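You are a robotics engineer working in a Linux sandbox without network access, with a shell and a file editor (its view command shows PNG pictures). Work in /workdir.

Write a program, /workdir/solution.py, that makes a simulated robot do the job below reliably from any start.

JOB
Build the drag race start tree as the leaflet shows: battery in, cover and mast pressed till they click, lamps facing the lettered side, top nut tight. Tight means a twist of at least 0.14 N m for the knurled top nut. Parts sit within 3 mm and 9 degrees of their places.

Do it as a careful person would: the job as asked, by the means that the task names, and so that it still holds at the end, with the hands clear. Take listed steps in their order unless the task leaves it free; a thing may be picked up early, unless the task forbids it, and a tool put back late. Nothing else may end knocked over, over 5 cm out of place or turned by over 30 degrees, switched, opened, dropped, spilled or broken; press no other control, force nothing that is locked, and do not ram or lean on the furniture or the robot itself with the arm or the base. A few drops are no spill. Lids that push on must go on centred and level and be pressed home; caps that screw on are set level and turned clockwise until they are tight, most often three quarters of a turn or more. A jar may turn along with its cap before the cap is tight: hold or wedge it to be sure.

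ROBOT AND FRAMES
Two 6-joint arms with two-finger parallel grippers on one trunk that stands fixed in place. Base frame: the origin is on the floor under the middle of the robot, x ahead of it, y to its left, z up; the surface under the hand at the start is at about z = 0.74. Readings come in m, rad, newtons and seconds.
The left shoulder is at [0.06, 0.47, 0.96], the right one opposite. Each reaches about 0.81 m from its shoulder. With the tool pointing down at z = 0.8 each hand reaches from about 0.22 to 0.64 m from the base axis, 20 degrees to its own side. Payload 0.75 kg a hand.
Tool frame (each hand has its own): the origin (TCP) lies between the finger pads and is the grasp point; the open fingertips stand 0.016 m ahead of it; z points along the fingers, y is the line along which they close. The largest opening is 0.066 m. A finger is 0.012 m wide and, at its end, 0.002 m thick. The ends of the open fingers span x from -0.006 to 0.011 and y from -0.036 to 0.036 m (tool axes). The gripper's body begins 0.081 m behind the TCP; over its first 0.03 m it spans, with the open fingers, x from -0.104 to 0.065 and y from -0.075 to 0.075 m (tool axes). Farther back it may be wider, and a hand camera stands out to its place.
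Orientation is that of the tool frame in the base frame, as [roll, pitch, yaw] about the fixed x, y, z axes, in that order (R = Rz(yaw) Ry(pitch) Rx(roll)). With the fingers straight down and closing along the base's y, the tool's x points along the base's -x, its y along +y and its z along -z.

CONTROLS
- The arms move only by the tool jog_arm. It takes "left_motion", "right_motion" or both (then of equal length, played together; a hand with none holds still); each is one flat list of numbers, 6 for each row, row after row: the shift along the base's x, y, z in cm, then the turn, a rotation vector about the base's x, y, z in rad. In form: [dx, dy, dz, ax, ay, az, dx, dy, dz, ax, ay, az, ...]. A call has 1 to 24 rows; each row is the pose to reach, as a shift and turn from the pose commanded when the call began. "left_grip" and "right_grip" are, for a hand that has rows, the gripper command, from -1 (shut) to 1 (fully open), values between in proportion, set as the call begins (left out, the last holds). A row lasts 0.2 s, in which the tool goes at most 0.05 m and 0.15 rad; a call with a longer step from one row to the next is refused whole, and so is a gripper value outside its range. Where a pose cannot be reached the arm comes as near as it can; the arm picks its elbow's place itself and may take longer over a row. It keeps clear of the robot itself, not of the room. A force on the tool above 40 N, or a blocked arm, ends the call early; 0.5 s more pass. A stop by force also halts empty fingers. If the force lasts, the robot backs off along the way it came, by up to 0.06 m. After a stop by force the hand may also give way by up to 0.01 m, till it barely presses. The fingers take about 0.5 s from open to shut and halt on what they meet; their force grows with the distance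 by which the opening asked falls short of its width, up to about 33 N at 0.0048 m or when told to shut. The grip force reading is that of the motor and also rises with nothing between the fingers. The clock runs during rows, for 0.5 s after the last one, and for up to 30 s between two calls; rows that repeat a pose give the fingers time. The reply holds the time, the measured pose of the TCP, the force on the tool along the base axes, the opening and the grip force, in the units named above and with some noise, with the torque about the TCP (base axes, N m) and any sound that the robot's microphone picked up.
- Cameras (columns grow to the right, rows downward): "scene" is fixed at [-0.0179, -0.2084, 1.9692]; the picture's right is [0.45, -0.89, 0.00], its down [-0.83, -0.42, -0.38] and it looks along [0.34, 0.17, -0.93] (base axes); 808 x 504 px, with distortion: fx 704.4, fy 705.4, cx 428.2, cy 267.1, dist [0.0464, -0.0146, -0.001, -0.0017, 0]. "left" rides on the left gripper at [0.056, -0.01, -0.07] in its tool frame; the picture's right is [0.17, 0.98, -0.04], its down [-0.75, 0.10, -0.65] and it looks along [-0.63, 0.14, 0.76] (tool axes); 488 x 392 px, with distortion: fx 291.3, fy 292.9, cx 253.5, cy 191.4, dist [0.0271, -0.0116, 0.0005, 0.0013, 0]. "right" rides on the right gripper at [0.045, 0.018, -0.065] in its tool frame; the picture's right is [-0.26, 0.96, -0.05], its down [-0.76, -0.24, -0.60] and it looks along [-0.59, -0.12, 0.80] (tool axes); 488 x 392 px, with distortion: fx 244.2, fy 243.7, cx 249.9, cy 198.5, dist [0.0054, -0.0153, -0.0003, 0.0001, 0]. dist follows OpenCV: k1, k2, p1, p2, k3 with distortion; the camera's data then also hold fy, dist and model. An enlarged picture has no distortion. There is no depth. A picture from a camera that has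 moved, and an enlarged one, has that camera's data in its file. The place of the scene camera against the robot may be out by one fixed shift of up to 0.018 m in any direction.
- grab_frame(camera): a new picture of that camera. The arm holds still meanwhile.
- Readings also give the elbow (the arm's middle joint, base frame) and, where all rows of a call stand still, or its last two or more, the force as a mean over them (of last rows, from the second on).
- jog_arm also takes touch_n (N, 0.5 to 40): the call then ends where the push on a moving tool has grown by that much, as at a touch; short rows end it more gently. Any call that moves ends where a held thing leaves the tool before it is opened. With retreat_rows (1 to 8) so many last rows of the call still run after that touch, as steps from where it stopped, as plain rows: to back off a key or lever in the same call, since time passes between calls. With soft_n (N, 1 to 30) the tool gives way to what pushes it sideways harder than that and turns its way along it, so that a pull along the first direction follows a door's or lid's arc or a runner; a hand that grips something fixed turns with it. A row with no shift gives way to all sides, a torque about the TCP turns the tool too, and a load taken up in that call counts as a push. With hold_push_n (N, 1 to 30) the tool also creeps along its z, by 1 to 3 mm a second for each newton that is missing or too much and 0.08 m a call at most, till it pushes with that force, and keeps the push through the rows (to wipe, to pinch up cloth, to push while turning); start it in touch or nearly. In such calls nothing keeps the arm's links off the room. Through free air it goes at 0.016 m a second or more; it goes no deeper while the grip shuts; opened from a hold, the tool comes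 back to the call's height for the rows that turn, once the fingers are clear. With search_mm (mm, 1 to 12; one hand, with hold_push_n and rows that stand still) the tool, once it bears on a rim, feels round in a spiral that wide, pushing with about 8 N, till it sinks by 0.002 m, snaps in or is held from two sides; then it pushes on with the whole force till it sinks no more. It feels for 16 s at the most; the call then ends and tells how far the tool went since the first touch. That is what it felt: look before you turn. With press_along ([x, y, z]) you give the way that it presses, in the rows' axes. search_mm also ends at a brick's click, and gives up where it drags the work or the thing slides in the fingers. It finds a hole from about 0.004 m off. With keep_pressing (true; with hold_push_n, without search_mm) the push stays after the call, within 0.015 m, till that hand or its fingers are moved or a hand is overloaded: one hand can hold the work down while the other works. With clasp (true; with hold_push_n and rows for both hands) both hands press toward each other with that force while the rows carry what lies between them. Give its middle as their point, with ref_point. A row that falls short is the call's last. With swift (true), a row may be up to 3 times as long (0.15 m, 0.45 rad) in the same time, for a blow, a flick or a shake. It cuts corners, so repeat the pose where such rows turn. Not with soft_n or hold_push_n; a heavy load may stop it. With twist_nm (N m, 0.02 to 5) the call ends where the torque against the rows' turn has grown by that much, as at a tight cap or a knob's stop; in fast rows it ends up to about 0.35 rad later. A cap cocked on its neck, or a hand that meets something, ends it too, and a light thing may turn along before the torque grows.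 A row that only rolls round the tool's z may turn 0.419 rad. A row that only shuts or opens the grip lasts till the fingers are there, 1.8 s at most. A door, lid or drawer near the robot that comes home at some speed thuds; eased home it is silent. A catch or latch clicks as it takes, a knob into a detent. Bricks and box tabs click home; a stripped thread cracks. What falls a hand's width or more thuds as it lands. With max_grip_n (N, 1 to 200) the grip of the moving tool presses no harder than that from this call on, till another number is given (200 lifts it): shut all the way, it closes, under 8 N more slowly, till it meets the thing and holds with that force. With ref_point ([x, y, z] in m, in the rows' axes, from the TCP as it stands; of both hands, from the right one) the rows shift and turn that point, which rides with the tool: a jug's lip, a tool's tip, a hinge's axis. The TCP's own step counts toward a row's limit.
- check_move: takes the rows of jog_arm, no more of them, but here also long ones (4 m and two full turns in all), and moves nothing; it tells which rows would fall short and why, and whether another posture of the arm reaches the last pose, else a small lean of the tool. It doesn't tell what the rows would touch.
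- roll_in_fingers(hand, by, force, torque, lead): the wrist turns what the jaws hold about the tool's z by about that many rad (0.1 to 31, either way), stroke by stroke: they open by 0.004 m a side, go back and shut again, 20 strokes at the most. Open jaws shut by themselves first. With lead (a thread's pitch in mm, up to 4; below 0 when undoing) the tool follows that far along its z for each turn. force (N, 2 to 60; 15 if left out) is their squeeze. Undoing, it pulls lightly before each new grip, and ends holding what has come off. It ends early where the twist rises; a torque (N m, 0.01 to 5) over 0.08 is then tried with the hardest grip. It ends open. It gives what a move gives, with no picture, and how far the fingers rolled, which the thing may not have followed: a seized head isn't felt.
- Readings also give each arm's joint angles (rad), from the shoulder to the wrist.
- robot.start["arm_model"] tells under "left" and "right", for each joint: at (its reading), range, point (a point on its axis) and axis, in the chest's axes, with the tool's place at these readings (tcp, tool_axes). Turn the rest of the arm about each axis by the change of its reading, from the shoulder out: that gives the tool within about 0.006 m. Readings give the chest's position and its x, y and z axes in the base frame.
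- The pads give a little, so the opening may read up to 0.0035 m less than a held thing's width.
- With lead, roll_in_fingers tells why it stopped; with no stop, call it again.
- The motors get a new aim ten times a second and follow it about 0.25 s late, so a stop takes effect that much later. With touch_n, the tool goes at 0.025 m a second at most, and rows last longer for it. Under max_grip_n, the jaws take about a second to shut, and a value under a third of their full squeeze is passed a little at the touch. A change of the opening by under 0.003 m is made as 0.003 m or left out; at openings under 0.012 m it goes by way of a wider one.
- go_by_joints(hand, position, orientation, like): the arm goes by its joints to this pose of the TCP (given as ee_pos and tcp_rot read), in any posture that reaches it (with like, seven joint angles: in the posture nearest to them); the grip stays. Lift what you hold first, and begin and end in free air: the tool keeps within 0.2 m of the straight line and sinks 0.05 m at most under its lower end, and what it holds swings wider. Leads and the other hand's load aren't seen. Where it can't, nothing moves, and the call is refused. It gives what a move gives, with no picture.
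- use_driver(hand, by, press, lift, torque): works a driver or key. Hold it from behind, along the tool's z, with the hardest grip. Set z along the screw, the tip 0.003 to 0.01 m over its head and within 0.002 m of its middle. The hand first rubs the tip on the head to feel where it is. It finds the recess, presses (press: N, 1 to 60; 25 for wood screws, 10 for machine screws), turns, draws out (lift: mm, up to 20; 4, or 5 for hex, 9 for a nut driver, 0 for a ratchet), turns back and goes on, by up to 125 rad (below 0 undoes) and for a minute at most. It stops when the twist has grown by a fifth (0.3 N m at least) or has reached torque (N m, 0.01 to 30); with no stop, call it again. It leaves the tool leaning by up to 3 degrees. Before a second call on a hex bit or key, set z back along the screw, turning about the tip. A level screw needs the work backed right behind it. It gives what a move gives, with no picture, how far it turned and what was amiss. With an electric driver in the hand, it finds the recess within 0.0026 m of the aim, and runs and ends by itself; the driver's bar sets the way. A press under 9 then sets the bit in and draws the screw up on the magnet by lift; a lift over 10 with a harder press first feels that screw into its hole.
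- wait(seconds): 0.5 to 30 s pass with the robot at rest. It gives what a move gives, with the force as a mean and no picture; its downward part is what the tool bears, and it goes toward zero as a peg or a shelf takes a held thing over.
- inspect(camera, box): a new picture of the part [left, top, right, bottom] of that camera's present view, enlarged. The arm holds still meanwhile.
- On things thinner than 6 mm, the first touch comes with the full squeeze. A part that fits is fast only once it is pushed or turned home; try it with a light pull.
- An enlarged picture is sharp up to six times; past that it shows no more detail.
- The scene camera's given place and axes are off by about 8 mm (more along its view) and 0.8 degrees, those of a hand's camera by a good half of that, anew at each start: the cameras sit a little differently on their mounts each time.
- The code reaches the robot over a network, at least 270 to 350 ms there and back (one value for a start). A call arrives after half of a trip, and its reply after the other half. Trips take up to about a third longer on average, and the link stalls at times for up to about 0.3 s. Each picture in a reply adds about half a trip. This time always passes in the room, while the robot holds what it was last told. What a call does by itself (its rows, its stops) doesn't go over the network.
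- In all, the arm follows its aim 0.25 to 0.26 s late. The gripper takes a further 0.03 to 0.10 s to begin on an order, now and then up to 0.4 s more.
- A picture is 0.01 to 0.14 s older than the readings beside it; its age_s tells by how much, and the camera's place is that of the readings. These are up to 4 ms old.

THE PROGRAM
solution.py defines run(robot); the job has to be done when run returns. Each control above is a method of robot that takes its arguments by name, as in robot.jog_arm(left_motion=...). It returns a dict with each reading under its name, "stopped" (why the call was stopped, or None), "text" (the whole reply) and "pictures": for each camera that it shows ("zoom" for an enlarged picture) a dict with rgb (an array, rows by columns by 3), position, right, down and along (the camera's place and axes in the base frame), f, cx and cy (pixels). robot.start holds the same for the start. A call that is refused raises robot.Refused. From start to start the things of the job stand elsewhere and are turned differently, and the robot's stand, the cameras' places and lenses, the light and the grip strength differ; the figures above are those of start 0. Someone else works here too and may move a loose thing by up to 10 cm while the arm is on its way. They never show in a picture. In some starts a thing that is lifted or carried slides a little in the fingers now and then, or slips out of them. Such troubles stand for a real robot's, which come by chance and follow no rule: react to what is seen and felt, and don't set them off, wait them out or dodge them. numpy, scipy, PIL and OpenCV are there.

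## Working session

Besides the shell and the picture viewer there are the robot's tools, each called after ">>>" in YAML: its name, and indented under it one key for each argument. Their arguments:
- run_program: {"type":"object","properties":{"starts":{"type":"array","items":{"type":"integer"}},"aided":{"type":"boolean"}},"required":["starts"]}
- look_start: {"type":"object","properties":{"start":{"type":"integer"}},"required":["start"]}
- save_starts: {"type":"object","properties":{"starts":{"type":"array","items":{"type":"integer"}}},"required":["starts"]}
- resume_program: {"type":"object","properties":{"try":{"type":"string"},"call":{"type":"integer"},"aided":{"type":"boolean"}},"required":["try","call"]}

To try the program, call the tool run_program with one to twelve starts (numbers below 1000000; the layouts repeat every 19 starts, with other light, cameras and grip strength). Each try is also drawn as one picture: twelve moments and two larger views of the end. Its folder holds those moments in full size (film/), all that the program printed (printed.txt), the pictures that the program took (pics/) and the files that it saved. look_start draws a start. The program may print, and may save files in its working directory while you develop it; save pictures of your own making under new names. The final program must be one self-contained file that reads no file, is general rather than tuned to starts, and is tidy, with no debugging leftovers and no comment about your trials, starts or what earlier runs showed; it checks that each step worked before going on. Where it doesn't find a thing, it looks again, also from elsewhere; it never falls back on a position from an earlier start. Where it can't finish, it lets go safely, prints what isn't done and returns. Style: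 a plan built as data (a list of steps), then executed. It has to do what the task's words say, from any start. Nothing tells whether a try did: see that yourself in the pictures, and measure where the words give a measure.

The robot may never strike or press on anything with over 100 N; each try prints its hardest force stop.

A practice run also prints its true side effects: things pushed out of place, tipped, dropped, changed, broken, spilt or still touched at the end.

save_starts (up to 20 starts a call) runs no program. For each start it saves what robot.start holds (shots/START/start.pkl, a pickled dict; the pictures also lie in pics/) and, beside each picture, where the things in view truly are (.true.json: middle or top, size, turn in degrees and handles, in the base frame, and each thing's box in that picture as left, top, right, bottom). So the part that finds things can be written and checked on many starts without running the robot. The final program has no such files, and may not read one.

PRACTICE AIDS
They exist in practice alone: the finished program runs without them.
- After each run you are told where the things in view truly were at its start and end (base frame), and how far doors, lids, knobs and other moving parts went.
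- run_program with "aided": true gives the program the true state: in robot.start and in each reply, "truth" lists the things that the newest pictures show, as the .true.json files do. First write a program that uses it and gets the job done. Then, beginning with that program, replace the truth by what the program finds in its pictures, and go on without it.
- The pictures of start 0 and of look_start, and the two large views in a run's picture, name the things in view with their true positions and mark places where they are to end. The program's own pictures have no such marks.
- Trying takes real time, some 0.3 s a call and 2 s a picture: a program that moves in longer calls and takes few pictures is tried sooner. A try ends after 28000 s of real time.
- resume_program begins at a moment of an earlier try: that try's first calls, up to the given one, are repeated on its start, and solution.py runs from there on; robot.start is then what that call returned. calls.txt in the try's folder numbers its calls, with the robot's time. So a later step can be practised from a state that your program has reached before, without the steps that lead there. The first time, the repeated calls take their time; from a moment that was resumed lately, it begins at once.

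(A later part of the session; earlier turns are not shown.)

```bash
cd /workdir && cat src/h_build.py
```

```text
# ---------------------------------------------------------------- the work

FIRM_TWIST, TIGHT_TWIST = 0.22, 0.17     # N m on the nut: aimed at, and the least that is taken for tight


class Builder:
    """Carries out the steps. Each can be begun anew after a Trouble, once recover has emptied the hand."""

    def __init__(self, robot, parts):
        self.link = Link(robot)
        self.arms = [Arm(self.link, name) for name in ("left", "right")]
        self.bench = Bench(self.link, self.arms, parts)
        self.planner = Planner(self.bench)
        self.arm = None        # the arm that is out over the mat
        self.move = None       # the move that is under way
        self.twin = np.eye(4)  # the seat, in the base's frame, that the held part is bound for
        self.touch_up = np.zeros(3)
        self.rounds = 0        # how often the mat has been searched
        self.misses = 0        # how often the present part has failed to go in
        self.moments = []      # the wrist's torque readings while it turns the nut; most are its own friction

    # ---- getting about and looking

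    def use(self, arm):
        """Only one arm at a time is out over the mat."""
        if self.arm not in (None, arm):
            self.travel(self.arm.calibration.tool(self.planner.parking(self.arm)))
        self.arm = arm

    def travel(self, goal, width=None):
        self.arm.follow(self.planner.path(self.arm, goal), width)

    def look_round(self, arm, needed, effort):
        """Look over the mat with a hand's camera, till the arm is calibrated and the needed parts are found."""
        bench = self.bench
        for pose in self.planner.lookouts(arm, (0.8 * self.rounds) % 2.0):
            if len(arm.calibration.samples) < 3 or needed & set(bench.missing()):
                self.use(arm)
                self.travel(pose, FULL_WIDTH)
                view = bench.look(arm)
                if bench.missing():
                    bench.find(bench.overview([view]), effort)

    def search(self, *needed):
        """Find those of the parts whose place is not known, with every camera and with growing effort."""
        needed, bench = set(needed), self.bench
        for effort in (1, 2):
            if needed & set(bench.missing()):
                self.rounds += 1
                self.use(None)
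                bench.review(bench.overview(), effort)
                for arm in self.arms:
                    self.look_round(arm, needed, effort)
        for part in needed & set(bench.missing()):
            raise Trouble(f"the {part.name} was not found")

    def close_look(self, *points):
        return [self.bench.look(self.arm), self.arm.picture(np.vstack(points))]

    def locate(self, part, views):
        if not self.bench.refit(self.arm, part, views):
            raise Trouble(f"the {part.name} is not to be seen where it was")

    # ---- taking and setting down

    @property
    def gripping(self):
        return -4 * MM < self.arm.width - self.move.width < 3 * MM

    def check_grip(self):
        if not self.gripping:
            raise Trouble(f"the fingers do not hold the {self.move.part.name}")

    def take_hold(self, move):
        arm, part, planned = move.arm, move.part, move.part.pose
        self.use(arm)
        self.move = move
        self.travel(shift(z=hover_height(part)) @ planned @ move.grasp, move.opening)
        self.locate(part, [self.bench.look(arm)])
        if part.kind is NUT and part.pose[2, 2] > 0.9:
            part.pose = frame(planned[:3, :3], part.pose[:3, 3])
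        if norm(gap(planned, part.pose) / np.repeat([8 * MM, 0.2], 3)) > 1:
            raise Trouble(f"the {part.name} lies otherwise than it seemed")
        tool = part.pose @ move.grasp
        arm.glide(shift(z=22 * MM) @ tool)
        arm.home_in(shift(z=16 * MM) @ tool, within=0.8 * MM)
        arm.sink_to(tool[2, 3])
        arm.grip(0, rows=3)
        if not self.gripping:
            self.bench.forget(part)
        self.check_grip()
        arm.load = shift(*apply(inverse(arm.pose), apply(tool, TIP)) * (1, 0, 1) - TIP) @ inverse(move.hold)

    def pick(self, move):
        self.take_hold(move)
        arm, start = self.arm, self.arm.pose
        self.bench.held = move.part
        arm.glide(shift(z=30 * MM) @ start, 4 * MM)
        if arm.pose[2, 3] < start[2, 3] + 15 * MM and arm.reading("ft_force")[2] < -10:
            arm.resume()
            self.let_go(move.part.pose)
            raise Trouble(f"the {move.part.name} does not come away")

    def let_go(self, pose):
        """Open the fingers on a part that has come to lie at this pose, and draw the hand off upward."""
        arm, part = self.arm, self.move.part
        self.bench.held = None
        self.bench.put(part, pose)
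        arm.press(0 * UP)
        arm.grip(max(self.move.opening, arm.width + 4 * MM), rows=2)
        arm.glide(self.planner.raised(arm, arm.pose, arm.pose[2, 3] + hover_height(part)), 6 * MM)

    def set_down(self, goal):
        """Put the held part on the mat, as level as the way it sits in the fingers allows."""
        arm, part = self.arm, self.bench.held
        self.travel(shift(z=HOVER) @ goal @ self.move.hold)
        self.bench.refit_held(arm, [self.bench.look(arm)])
        self.check_grip()
        tool = goal @ inverse(arm.load)
        if self.planner.strain(arm, tool) == np.inf:
            tool = goal @ self.move.hold
        rim = BLOCK_TOP * MM if part.kind is MAST else 0.0
        arm.glide(shift(z=rim + 14 * MM) @ tool)
        arm.home_in(shift(z=rim + 8 * MM) @ tool, arm.load[:3, 3], 0.5 * MM if rim else 2 * MM)
        lowest = [apply(pose, part.corners)[:, 2].min() for pose in (arm.pose @ arm.load, goal)]
        arm.lower(lowest[0] - lowest[1] + 2 * MM)
        self.let_go(goal)
        self.bench.refit(arm, part, [self.bench.look(arm)])

    def slide(self, move):
        """Draw the base, which is too heavy to lift, over the mat."""
        bench = self.bench
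        self.take_hold(move)
        way = (move.goal - bench.base.pose)[:3, 3]
        bench.put(bench.base, None)
        self.arm.drag(way)
        self.let_go(move.goal)
        self.locate(bench.base, [bench.look(self.arm)])

    def ferry(self, part, move):
        """Make a move that brings a part, or a thing that keeps the fingers from it, to a better place."""
        if move is None:
            self.bench.put(part, None)
            raise Trouble(f"no way was found to move the {part.name}")
        self.pick(move)
        self.set_down(move.goal)
        self.search(part, move.part)

    def take_aside(self, part):
        self.ferry(part, self.planner.ferrying(part) or self.planner.unblocking(part))

    def fetch(self, part):
        """Take the part in a grasp with which it can be fitted."""
        for ferried in range(5):
            move = self.planner.next_move(part, ferried)
            if move is not None and move.fits:
                self.twin = inverse(self.bench.base.pose) @ move.goal
                return self.pick(move)
            self.ferry(part, move)
        raise Trouble(f"the {part.name} cannot be grasped")

    # ---- putting parts in

    def over_seat(self, height):
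        return shift(*self.touch_up + height * UP) @ self.bench.base.pose @ self.twin

    @property
    def height(self):
        """Of the held part over its seat."""
        return (self.arm.pose @ self.arm.load)[2, 3] - self.over_seat(0)[2, 3]

    def sits(self, part, rise):
        """Whether a part was last seen square over its seat, and no higher than this."""
        if part.pose is None:
            return False
        seat = self.bench.base.pose @ part.seat
        off = part.place - apply(seat, part.middle)
        swing = wrap(yaw_of(part.pose) - yaw_of(seat), part.kind.period)
        play = 1.9 * MM if part.kind is BATTERY else 3 * MM
        return norm(off[:2]) < play and off[2] < rise and np.hypot(tilt_of(part.pose), swing) < 0.09

    def measure(self, part):
        """Find the held part and the place where it goes in from the same pictures."""
        arm, bench = self.arm, self.bench
        self.travel(self.planner.viewpoint(arm, self.over_seat(part.entry + LEAD_IN) @ inverse(arm.load)))
        views = self.close_look(apply(arm.pose @ arm.load, np.minimum(part.corners, 0.04)),
                                apply(bench.base.pose, bench.mouth(part).rows[:, :3]))
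        self.check_grip()
        bench.refit_held(arm, views)
        self.locate(bench.base, views)
        self.touch_up = bench.mouth_error(arm, part, views)
        if not self.planner.workable(arm, self.over_seat(0)):
            raise Trouble(f"the {part.name} has slid in the fingers")

    def line_up(self, pose):
        arm = self.arm
        arm.glide(shift(z=6 * MM) @ pose @ inverse(arm.load), 5 * MM)
        arm.home_in(pose @ inverse(arm.load), arm.load[:3, 3])

    def work_down(self, height):
        """Lower the held part to this height, rocking it where it catches; False if it stays caught."""
        arm = self.arm
        arm.lower(self.height - height + 1.5 * MM)
        for sideways in (1.0, 1.8):
            if self.height > height + 1.5 * MM:
                arm.press(*circle(sideways, -4, 8), -3 * UP, point=arm.load[:3, 3])
        return self.height < height + 1.5 * MM

    def straight_in(self, part):
        depth = {BATTERY: part.entry, MAST: part.entry - 3 * MM, POD: 21 * MM, NUT: 5.5 * MM}[part.kind]
        self.line_up(self.over_seat(part.entry + 3 * MM))
        return all(map(self.work_down, np.linspace(part.entry, part.entry - depth, 2 + int(depth / (8 * MM)))[1:]))

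    def corner_first(self, part):
        """Hook one corner of the cover over the rim, draw it against the rim's corner, and lay the cover down."""
        arm = self.arm
        hooks = self.planner.hooks(arm, self.over_seat(0))
        out, corner, lean = hooks[self.misses % len(hooks)]
        self.line_up(self.over_seat(20 * MM) @ shift(*1.6 * MM * out) @ lean)
        arm.sink_to((self.over_seat(2.6 * MM) @ lean @ inverse(arm.load))[2, 3])
        draw, hook = -1.8 * self.over_seat(0)[:3, :3] @ out, apply(arm.load, corner)
        arm.press(draw / 2, draw, point=hook)
        arm.rub(arm.pose @ arm.load @ inverse(lean) @ inverse(arm.load), draw - UP, hook)
        arm.press(draw / 2 - 3 * UP, point=arm.load[:3, 3])
        return self.height < 2.8 * MM or self.work_down(1.3 * MM)

    def insert(self, part):
        """Take the part and lower it into its place, aiming a little wider after each miss."""
        self.fetch(part)
        way_in = self.corner_first if part.kind is COVER else self.straight_in
        for _ in range(4):
            self.measure(part)
            self.link.clicks = 0
            self.touch_up += about_z(2.4 * self.misses) @ (0.4 * MM * np.sqrt(self.misses % 12), 0, 0)
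            if way_in(part) or self.link.clicks:
                return self.check_grip()
            self.misses += 1
            self.arm.press(0 * UP)
            self.arm.glide(shift(z=part.entry + LEAD_IN - self.height) @ self.arm.pose, 3 * MM)
        raise Trouble(f"the {part.name} did not go in")

    def check_seat(self, part, rise):
        """See that a part that was let go sits in its place, no higher than this."""
        arm, bench = self.move.arm, self.bench
        self.use(arm)
        lookout = self.over_seat(max(part.release + hover_height(part), part.entry)) @ self.move.hold
        way = gap(arm.pose, lookout)
        if norm(way[:2]) > 20 * MM:
            self.travel(lookout, self.move.opening)
        elif way[2] > 10 * MM:
            arm.glide(self.planner.raised(arm, arm.pose, lookout[2, 3]), 6 * MM)
        views = self.close_look(apply(bench.base.pose @ part.seat, part.corners))
        self.locate(bench.base, views)
        part.pose = bench.find_in_seat(arm, part, views)
        if not self.sits(part, rise):
            raise Trouble(f"the {part.name} does not sit in its place")

    def put_in(self, part, rise):
        """Bring a part into its place, unless it is there already, and let go of it."""
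        if not self.sits(part, rise):
            self.insert(part)
            self.arm.lower(self.height - part.release + 2 * MM, 5 * MM)
            if not part.release:
                self.arm.press(-6 * UP)
            self.let_go(self.bench.base.pose @ part.seat)
        self.check_seat(part, rise)

    def press_home(self, part):
        """Press on top of the cover with shut fingers, or on the mast's shoulder with the fingers round its stud."""
        arm, bench = self.arm, self.bench
        tool, top = arm.pose, part.corners[:, 2].max()
        if part.kind is MAST:
            top = MAST_NECK * MM * part.scale
            arm, tool = self.planner.pressing(bench.base.pose @ part.seat, top)
            self.use(arm)
            self.travel(shift(z=HOVER) @ tool, self.move.opening)
            self.locate(bench.base, [bench.look(arm)])
        tool = frame(tool[:3, :3], apply(bench.base.pose @ part.seat, top * UP)) @ shift(*-TIP)
        arm.glide(shift(z=16 * MM) @ tool)
        arm.home_in(shift(z=(3 if part.kind is MAST else 8) * MM) @ tool, within=0.8 * MM)
        arm.grip(0, rows=3)
        arm.lower(arm.pose[2, 3] - tool[2, 3] + 2 * MM)
        for force in (10, 16, 22, 28, 33):
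            if not self.link.clicks and arm.pose[2, 3] > tool[2, 3] - 8 * MM:
                arm.press(-force * UP)
        self.let_go(bench.base.pose @ part.seat)

    def mark_done(self, part):
        part.seated = True
        self.bench.put(self.bench.base, self.bench.base.pose)
        self.misses = self.link.clicks = 0

    # ---- the nut

    def wind_back(self, part):
        """Let go of the nut, turn the wrist back, and take hold again with the wrist's axis on the stud."""
        arm, bench = self.arm, self.bench
        arm.press(0 * UP)
        arm.grip(self.move.width + 20 * MM, rows=2)
        arm.follow(arm.arc(arm.q, np.r_[arm.q[:5], arm.chain.limits[5, 0] + 0.2]))
        views = self.close_look(apply(bench.base.pose, bench.mouth(part).rows[:, :3]))
        self.locate(bench.base, views)
        self.touch_up = bench.mouth_error(arm, part, views)
        part.pose = shift(z=3 * MM) @ bench.base.pose @ part.seat
        tool = frame(about_z(yaw_of(arm.pose @ frame(DOWN))) @ DOWN, self.over_seat(TIP[2] + 7 * MM)[:3, 3])
        if norm(gap(arm.pose, tool)[:3]) > 10 * MM:
            arm.glide(shift(z=4 * MM) @ tool, 5 * MM)
        arm.home_in(tool, np.zeros(3))
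        arm.grip(0, rows=3)
        self.check_grip()

    def turn_nut(self, bearing):
        """One stroke of the wrist, bearing down so that the base stays put; gives the greatest twist that it felt."""
        arm, twists, greatest = self.arm, [0.0], 0.0
        arm.press(-bearing * UP)
        while arm.q[5] < arm.chain.limits[5, 1] - 0.4 and greatest < FIRM_TWIST and min(twists[-20:]) < 0.08:
            arm.roll(0.3 if twists[-1] < 0.08 else 0.06)
            self.moments.append(arm.reading("moment")[2])
            twists.append(self.moments[-1] - np.median(self.moments[:60]))
            greatest = max(greatest, min(twists[-2:]))
        return greatest

    # ---- after a mishap

    def recover(self):
        """Empty the hand: put back what it still holds, and note where a lost part may have gone."""
        arm, part = self.arm, self.bench.held
        if part is not None:
            arm.grip(0, rows=2)
            if self.gripping:
                arm.press(0 * UP)
                return self.set_down(part.pose)
            seat = None if self.bench.base.pose is None else self.bench.base.pose @ part.seat
            self.let_go(seat if seat is not None and norm(gap(seat, arm.pose @ arm.load)[:2]) < 8 * MM else None)
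        elif self.move is not None and arm is not None and arm.pose[2, 3] < 0.21:
            self.let_go(self.move.part.pose)

    # ---- the steps

    def survey(self, _):
        bench = self.bench
        if not len(bench.bare):
            for arm in self.arms:
                arm.follow(arm.arc(arm.q, self.planner.parking(arm)))
            bench.find(bench.find_mat())
        for arm in self.arms:
            self.look_round(arm, set(bench.parts), 0)
        self.search(*set(bench.parts) - {bench.block})

    def make_room(self, _):
        """Slide the base within easy reach, and take aside what the tree would shut in."""
        planner, base = self.planner, self.bench.base
        self.search(*set(self.bench.parts) - {self.bench.block})
        planner.choose_site()
        if planner.site is not None:
            for _ in self.bench.parts:
                if planner.in_the_way():
                    self.take_aside(planner.in_the_way()[0])
            move, planner.site = None if planner.in_the_way() else planner.sliding(), None
            if move is None:
                raise Trouble("there is no room to slide the base")
            self.slide(move)
        for part in self.bench.standing(base, self.bench.block, self.bench.mast):
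            if planner.shut_in(part):
                self.take_aside(part)

    def lay_in(self, part):
        self.search(self.bench.base, part)
        self.put_in(part, 2.2 * MM)
        self.mark_done(part)

    def click_in(self, part):
        self.search(self.bench.base, *[part] * (not self.link.clicks))
        if not self.link.clicks:
            self.put_in(part, 0.75 * part.entry)
        if not self.link.clicks:
            self.press_home(part)
        if not self.link.clicks:
            raise Trouble(f"the {part.name} did not click")
        self.mark_done(part)

    def screw_on(self, part):
        bench, bearing = self.bench, 5.0
        self.search(bench.base, part)
        if self.sits(part, 0.7 * part.entry):
            self.check_seat(part, 0.7 * part.entry)
        else:
            self.insert(part)
            bench.held, part.pose = None, shift(z=5 * MM) @ bench.base.pose @ part.seat
            self.turn_nut(bearing)
        twist = 0.0
        for _ in range(12):
            before = bench.base.pose
            self.wind_back(part)
            if twist > 0.08:
                bearing = np.clip(bearing + (3 if abs(gap(before, bench.base.pose)[5]) > 0.1 else -2), 1, 12)
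            twist = self.turn_nut(bearing)
            if twist > TIGHT_TWIST:
                self.let_go(bench.base.pose @ part.seat)
                self.check_seat(part, 3.5 * MM)
                return self.mark_done(part)
        raise Trouble("the nut does not get tight")
```

```bash
cd /workdir && cat src/e_arm.py src/i_run.py
```

```text
# ---------------------------------------------------------------- the arms

HALF_PLAY = np.array([5.0, 11.5, 7.5, 2.5, 2.5, 4.5]) * 1e-3     # each joint's friction band, rad
RUN_UP = np.array([8, 7, 9, 8, -16, 14]) * 1e-3                  # and its last stretch of way to a fine position
STIFFNESS = np.array([43.0, 265.0, 227.0, 78.0, 37.0, 10.4])     # of each joint's servo, N m/rad
MOST_LAG = 0.035                                                 # of a joint behind its command in free air, rad
MOVING = [0, 1, 3, 4, 5, 6]                                      # the six real joints among the seven read
TIP = np.array([3.4, 0.0, 15.5]) * MM                            # middle between the fingertips, tool frame
FULL_WIDTH = 66 * MM
CAMERA_SLACK = (6 * MM,) * 3 + (0.008,) * 3 + (FIXED,)


class Trouble(Exception):
    """A step did not work out as planned."""


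class Chain:
    """Closed-form kinematics of one arm: a waist, two links and a three-axis wrist."""

    def __init__(self, model, chest):
        points, tcp = apply(chest, model["point"]), apply(chest, model["tcp"])
        self.shoulder = points[1]
        self.upper, self.fore = norm(points[3] - points[1]), norm(points[5] - points[3])
        self.hand = norm(tcp - points[5])
        q = self.joints(frame(np.array(model["tool_axes"]).T, tcp))
        axes = gap(self.tool(q), self.tool(q + 0.01 * np.eye(6)))[:, 3:]
        self.signs = np.sign((axes * np.array(model["axis"])[MOVING]).sum(1))
        self.zero = q - self.signs * np.array(model["at"])[MOVING]
        self.limits = np.sort([self.angles(ends) for ends in np.array(model["range"]).T], axis=0).T

    def angles(self, readings):
        return self.signs * readings[MOVING] + self.zero

    @staticmethod
    def _swing(about_z, about_y):
        cz, sz, cy, sy = np.cos(about_z), np.sin(about_z), np.cos(about_y), np.sin(about_y)
        return np.stack([cz * cy, -sz, cz * sy, sz * cy, cz, sz * sy, -sy, 0 * sy, cy], -1).reshape(cz.shape + (3, 3))

    def links(self, q):
        """Elbow, wrist and tool pose for one set of joint angles or for an array of sets."""
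        fore = self._swing(q[..., 0], q[..., 1] + q[..., 2])
        elbow = self.shoulder + self.upper * self._swing(q[..., 0], q[..., 1])[..., 2]
        wrist = elbow + self.fore * fore[..., 2]
        tool = np.zeros(q.shape[:-1] + (4, 4)) + np.eye(4)
        tool[..., :3, :3] = fore @ self._swing(q[..., 3], q[..., 4]) @ self._swing(q[..., 5], 0 * q[..., 5])
        tool[..., :3, 3] = wrist + self.hand * tool[..., :3, 2]
        return elbow, wrist, tool

    def tool(self, q):
        return self.links(q)[2]

    def joints(self, tool):
        """Joint angles for tool poses; out of reach, the elbow comes out straight."""
        to = tool[..., :3, 3] - self.hand * tool[..., :3, 2] - self.shoulder
        bend = (norm(to) ** 2 - self.upper ** 2 - self.fore ** 2) / (2 * self.upper * self.fore)
        elbow = np.arccos(np.clip(bend, -1, 1))
        waist = np.arctan2(to[..., 1], to[..., 0])
        shoulder = np.arctan2(norm(to[..., :2]), to[..., 2]) - np.arctan2(
            self.fore * np.sin(elbow), self.upper + self.fore * np.cos(elbow))
        rest = np.swapaxes(self._swing(waist, shoulder + elbow), -1, -2) @ tool[..., :3, :3]
        return np.stack([waist, shoulder, elbow, np.arctan2(rest[..., 1, 2], rest[..., 0, 2]),
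                         np.arccos(np.clip(rest[..., 2, 2], -1, 1)),
                         np.arctan2(rest[..., 2, 1], -rest[..., 2, 0])], -1)

    @staticmethod
    def burden(q):
        """How much of its greatest load by gravity each joint bears."""
        level, plumb = np.sin(q[..., 1] + q[..., 2]), np.cos(q[..., 1] + q[..., 2])
        roll, pitch = q[..., 3], q[..., 4]
        elbow = level + 0.25 * (level * np.cos(pitch) + plumb * np.cos(roll) * np.sin(pitch))
        return np.stack([0 * roll, 0.6 * np.sin(q[..., 1]) + 0.4 * elbow, elbow, -level * np.sin(roll) * np.sin(pitch),
                         plumb * np.sin(pitch) + level * np.cos(roll) * np.cos(pitch), 0 * roll], -1)


class Calibration:
    """Where the tool truly is over the mat for given joint readings, learned from the hand's pictures."""

    SPREAD = np.r_[[0.015] * 3, 0.008, 0.008, 0.04,      # the robot's stand
                   [0.001] * 3, 0.008, 0.008, 0.04,      # the tool on the wrist
                   FIXED, [0.03] * 4, FIXED,             # the joints' zeros
                   FIXED, [0.02] * 4, FIXED]             # the joints' give under gravity
    NOISE = np.r_[[0.7 * MM] * 3, [0.003] * 3]

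    def __init__(self, chain, stand):
        self.chain, self.stand = chain, stand
        self.values = np.zeros(len(self.SPREAD))
        self.doubt = np.diag(self.SPREAD ** 2)
        self.touch_up = np.eye(4)
        self.samples = []

    def _ends(self, values):
        pivot = shift(*self.chain.shoulder)
        return nudged(self.stand @ pivot, values[:6]) @ inverse(pivot), nudged(self.touch_up, values[6:12])

    def links(self, q, values=None):
        values = self.values if values is None else values
        stand, mount = self._ends(values)
        elbow, wrist, tool = self.chain.links(q + values[12:18] + values[18:] * self.chain.burden(q))
        return apply(stand, elbow), apply(stand, wrist), stand @ tool @ mount

    def tool(self, q, values=None):
        return self.links(q, values)[2]

    def joints(self, tool):
        stand, mount = self._ends(self.values)
        true = self.chain.joints(inverse(stand) @ tool @ inverse(mount))
        q = true
        for _ in range(3):
            q = true - self.values[12:18] - self.values[18:] * self.chain.burden(q)
        return q

    def _slopes(self, q):
        here = self.tool(q)
        return np.stack([gap(here, self.tool(q, self.values + step)) for step in 1e-5 * np.eye(len(self.values))], -1) / 1e-5

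    def uncertainty(self, q):
        slopes = self._slopes(q)[:2]
        return float(np.sqrt(np.trace(slopes @ self.doubt @ slopes.T)))

    def learn(self, q, tool):
        self.samples = [sample for sample in self.samples if norm(sample[0] - q) > 0.05] + [(q, tool)]
        angles, tools = map(np.array, zip(*self.samples))
        self.touch_up = np.eye(4)
        for leeway in (1e3, 4.0, 4.0):
            miss = gap(self.tool(angles), tools) / self.NOISE
            trust = 1 / np.sqrt(1 + (norm(miss)[:, None] / leeway) ** 2)
            slopes = (self._slopes(angles) * (trust / self.NOISE)[..., None]).reshape(-1, len(self.values))
            self.doubt = np.linalg.inv(slopes.T @ slopes + np.diag(self.SPREAD ** -2))
            self.values += self.doubt @ (slopes.T @ (trust * miss).ravel() - self.values / self.SPREAD ** 2)
        self.touch_up = inverse(self.tool(q)) @ tool


class Link:
    """The line to the robot: keeps the newest readings and what the microphone has heard."""

    def __init__(self, robot):
        self.robot, self.start, self.readings = robot, robot.start, robot.start
        self.clicks = 0

    def call(self, control, **arguments):
        try:
            reply = getattr(self.robot, control)(**arguments)
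        except self.robot.Refused as refusal:
            raise Trouble(f"{control} was refused: {refusal}") from refusal
        if "left_ee_pos" in reply:
            self.readings = reply
        self.clicks += any(sound in reply["text"].partition("heard")[2] for sound in ("snap", "click"))
        return reply

    def picture(self, camera, pose, points=None):
        """The camera's whole view, or an enlargement of the part that shows the points."""
        whole = View(self.start["pictures"][camera])
        whole.pose = pose
        low, high = np.zeros(2), whole.size
        if points is not None:
            pixels = np.clip(whole.project(points), 0, whole.size)
            size = whole.size * np.clip((np.ptp(pixels, axis=0) / whole.size).max() * 1.15, 1 / 6, 1)
            low = np.clip((pixels.min(0) + pixels.max(0) - size) / 2, 0, whole.size - size)
            high = low + size
        view = View(self.call("inspect", camera=camera, box=np.r_[low, high].astype(int).tolist())["pictures"]["zoom"])
        view.pose = pose
        return view


class Arm:
    """One arm: its readings, its hand camera, and moves that allow for the joints' sag and friction."""

    SAG = np.array([0.0, 0.026, 0.010, 0.004, 0.008, 0.0])

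    def __init__(self, link, name):
        self.link, self.name = link, name
        self.chain = Chain(link.start["arm_model"][name], shift(*link.start["chest position"]))
        self.calibration = Calibration(self.chain, np.eye(4))
        self.mount = inverse(self.chain.tool(self.q)) @ View(link.start["pictures"][name]).given
        self.mount_known = False
        self.load = np.eye(4)          # the pose of what it holds, in the tool frame
        self.side = np.zeros(6)        # where in its friction band each joint's command lies, -1 to 1
        self.bias = np.zeros(6)
        self.aim = self._commands(self.q, self.side)

    def reading(self, what):
        return np.asarray(self.link.readings[f"{self.name}_{what}"], float)

    @property
    def q(self):
        return self.chain.angles(self.reading("joint angles"))

    @property
    def pose(self):
        return self.calibration.tool(self.q)

    @property
    def width(self):
        return float(self.reading("width"))

    @property
    def shoulder(self):
        return apply(self.calibration.stand, self.chain.shoulder)

    def picture(self, points=None):
        return self.link.picture(self.name, self.pose @ self.mount, points)

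    def _commands(self, q, side):
        return q - self.SAG * self.chain.burden(q) + self.bias + side * HALF_PLAY

    def _levers(self, point):
        """How a point that rides with the tool moves with each joint."""
        tools = self.calibration.tool(self.q + 1e-5 * np.eye(6)) @ shift(*point)
        return (tools[:, :3, 3] - apply(self.pose, point)) / 1e-5

    def send(self, commands, width=None, **options):
        """Play rows of joint commands."""
        if width is not None:
            options[f"{self.name}_grip"] = float(np.clip(2 * width / FULL_WIDTH - 1, -1, 1))
        commands = np.clip(np.unwrap([self.aim, *commands], axis=0)[1:], *self.chain.limits.T)
        for batch in np.array_split(commands, -(-len(commands) // 24)):
            rows = gap(self.chain.tool(self.aim), self.chain.tool(batch)) * (100, 100, 100, 1, 1, 1)
            reply = self.link.call("jog_arm", **{f"{self.name}_motion": rows.round(5).ravel().tolist()}, **options)
            self.aim = batch[-1]
            if reply["stopped"]:
                self.resume()
                raise Trouble(f"the {self.name} arm was stopped: {reply['stopped']}")

    def resume(self):
        """Take up the command anew after the robot has changed it by itself."""
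        self.side, self.bias = np.zeros(6), np.zeros(6)
        self.aim = self._commands(self.q, self.side)

    def grip(self, width, rows=1):
        self.send([self.aim] * rows, width)

    def _relearn(self, start):
        """After a move in free air, what is left between command and reading is the joints' own lag."""
        lead = self.aim - self._commands(self.q, 0)
        moved = ((self.q - start) * self.side > 0.001) | (np.abs(self.q - start) > 0.03)
        self.side = np.where(moved & (np.abs(self.side) > 0.99), self.side, np.clip(lead / HALF_PLAY, -1, 1))
        self.bias = np.clip(self.bias + lead - self.side * HALF_PLAY, -MOST_LAG, MOST_LAG)

    def follow(self, path, width=None):
        """Run through joint readings, a row each."""
        start = last = self.q
        commands = []
        for q in path:
            self.side = np.clip(self.side + (q - last) / 0.0007, -1, 1)
            commands.append(self._commands(q, self.side))
            last = q
        self.send(commands + commands[-1:] * 2, width)
        self._relearn(start)

    def line(self, goal, step, start=None):
        """Joint readings along the straight way to a tool pose."""
        start = self.pose if start is None else start
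        way = gap(start, goal)
        rows = int(max(norm(way[:3]) / step, norm(way[3:]) / min(8 * step, 0.1))) + 1
        return self.calibration.joints(np.array([nudged(start, way * (row + 1) / rows) for row in range(rows)]))

    def arc(self, start, end):
        """Joint readings along the way by the joints between two postures, easing in and out."""
        rows = 2
        while True:
            share = np.linspace(0, 1, rows + 1)
            path = start + np.outer(share - 0.04 * np.sin(2 * np.pi * share), end - start)
            steps = gap(self.chain.tool(path[:-1]), self.chain.tool(path[1:]))
            if norm(steps[:, :3]).max() < 0.03 and norm(steps[:, 3:]).max() < 0.11:
                return path[1:]
            rows += 1 + rows // 8

    def glide(self, goal, step=8 * MM):
        self.follow(self.line(goal, step))

    def rub(self, goal, force, point):
        """Glide slowly to a pose while a point that rides with the tool pushes with a force."""
        path, give = self.line(goal, MM), self._levers(point) @ force / STIFFNESS
        self.side = np.clip((path[-1] - self.q) / 0.01 + give / HALF_PLAY, -1, 1)
        commands = self._commands(path, self.side) + give
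        self.send([*commands, commands[-1], commands[-1]])

    def _shifted(self, way):
        """The command moved without any turn, which is the finest move that the arm has."""
        return self.chain.joints(shift(*way @ self.calibration.stand[:3, :3]) @ self.chain.tool(self.aim))

    def _level(self, command, like):
        """The command with its wrist set so that the tool points as in another."""
        way = self.chain.links(command)[1] - self.chain.links(like)[1]
        return self.chain.joints(shift(*way) @ self.chain.tool(like))

    def home_in(self, goal, point=TIP, within=0.5 * MM):
        """Set the tool in free air. Every joint comes in from the same side each time, so its lag repeats."""
        self.side = np.sign(RUN_UP)
        command = self._commands(self.calibration.joints(goal), self.side)
        for attempt in range(12):
            back = command - RUN_UP - 2.6 * self.side * HALF_PLAY
            self.send([(self.aim + back) / 2, back, back, command - RUN_UP,
                       *(self._level(command - RUN_UP * share, command) for share in (0.65, 0.3, 0, 0))])
            lead = command - self._commands(self.q, self.side)
            self.bias = np.clip(self.bias + lead / min(attempt + 1, 4), -MOST_LAG, MOST_LAG)
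            miss = gap(self.pose @ shift(*point), goal @ shift(*point)) / (1 + 0.06 * attempt)
            if norm(miss[:2]) < within and abs(miss[2]) < 2 * MM and np.abs(miss[3:] / (2, 2, 1)).max() < 0.006:
                break
            command = self._commands(self.calibration.joints(goal), self.side)

    def lower(self, depth, step=2 * MM):
        """Go straight down from where home_in has set the tool."""
        rows = [self._shifted(-UP * down) for down in np.linspace(0, depth, 2 + int(abs(depth) / step))[1:]]
        self.send(rows + rows[-1:])

    def sink_to(self, height):
        for _ in range(2):
            if self.pose[2, 3] > height + 0.8 * MM:
                self.lower(self.pose[2, 3] - height, 3 * MM)

    def press(self, *forces, point=TIP):
        """Push with each of these forces in turn on what the tool bears against."""
        q, levers, rows = self.q, self._levers(point), [self.aim]
        for force in forces:
            give = levers @ force / STIFFNESS
            self.side = np.clip(give / HALF_PLAY * 4, -1, 1)
            goal = self._commands(q, self.side) + give
            rows += list(np.linspace(rows[-1], goal, 2 + int(norm(goal - rows[-1]) / 0.015))[1:])
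        self.send(rows[1:] + rows[-1:] * 2)

    def drag(self, way):
        """Draw a thing that is too heavy to lift over the table, learning the force that this takes."""
        start, force = self.pose, 3 * UP + 2 * unit(way)
        for _ in range(20 + int(norm(way) / (8 * MM))):
            done = (self.pose - start)[:3, 3] @ unit(way)
            if done > norm(way) - 3 * MM:
                return
            goal = shift(*unit(way) * min(done + 12 * MM, norm(way) + 3 * MM)) @ start
            q = self.calibration.joints(goal)
            self.side = np.clip((q - self.q) / 0.005, -1, 1)
            command = self._commands(q, self.side) + self._levers(TIP) @ force / STIFFNESS
            self.send([*np.linspace(self.aim, command, 4)[1:], command])
            force[:2] += 150 * (goal - self.pose)[:2, 3]
            if norm(force) > 25:
                break
        raise Trouble("what the hand holds does not slide")

    def roll(self, angle):
        """Turn the wrist's last joint alone."""
        self.send(self.aim + np.outer(np.linspace(0, angle, 4)[1:], np.eye(6)[5]))

# ---------------------------------------------------------------- the plan

LAMPS = ("red", "green", "amber", "amber", "amber", "white")     # from the foot of the mast up
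TREE_TOP = PLATE_TOP + MAST_TOP
TRIES = 8


@dataclass
class Step:
    task: str
    action: Callable
    part: Part = None


def make_plan():
    return [
        Step("find the parts", Builder.survey),
        Step("bring the base within reach", Builder.make_room),
        Step("lay the battery in its bay", Builder.lay_in, Part("battery", BATTERY, "blue", (BAY_X, -0.8, BAY_FLOOR), BAY_TOP)),
        Step("press the cover on till it clicks", Builder.click_in, Part("cover", COVER, None, (BAY_X, 0, PLATE_TOP), BAY_TOP)),
        Step("press the mast in till it clicks", Builder.click_in, Part("mast", MAST, None, (SOCKET_X, 0, PLATE_TOP), SOCKET_TOP)),
        *(Step(f"slide on lamp pod {level + 1} ({tint})", Builder.lay_in,
               Part(f"{tint} pod", POD, tint, (SOCKET_X, 0, SOCKET_TOP + level * POD_HEIGHT), TREE_TOP))
          for level, tint in enumerate(LAMPS)),
        Step("screw the top nut tight", Builder.screw_on,
             Part("nut", NUT, "amber", (SOCKET_X, 0, SOCKET_TOP + len(LAMPS) * POD_HEIGHT), TREE_TOP)),
    ]


def carry_out(builder, step):
    for attempt in range(TRIES):
        try:
            if attempt:
                builder.recover()
            step.action(builder, step.part)
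            return True
        except Trouble as trouble:
            print(f"{step.task}: {trouble}")
    return False


def run(robot):
    plan = make_plan()
    builder = Builder(robot, [step.part for step in plan if step.part])
    for index, step in enumerate(plan):
        if not carry_out(builder, step):
            print("Not done: " + "; ".join(step.task for step in plan[index:]))
            carry_out(builder, Step("let go", lambda *_: builder.recover()))
            break
    carry_out(builder, Step("take the hands clear", lambda *_: builder.use(None)))
```

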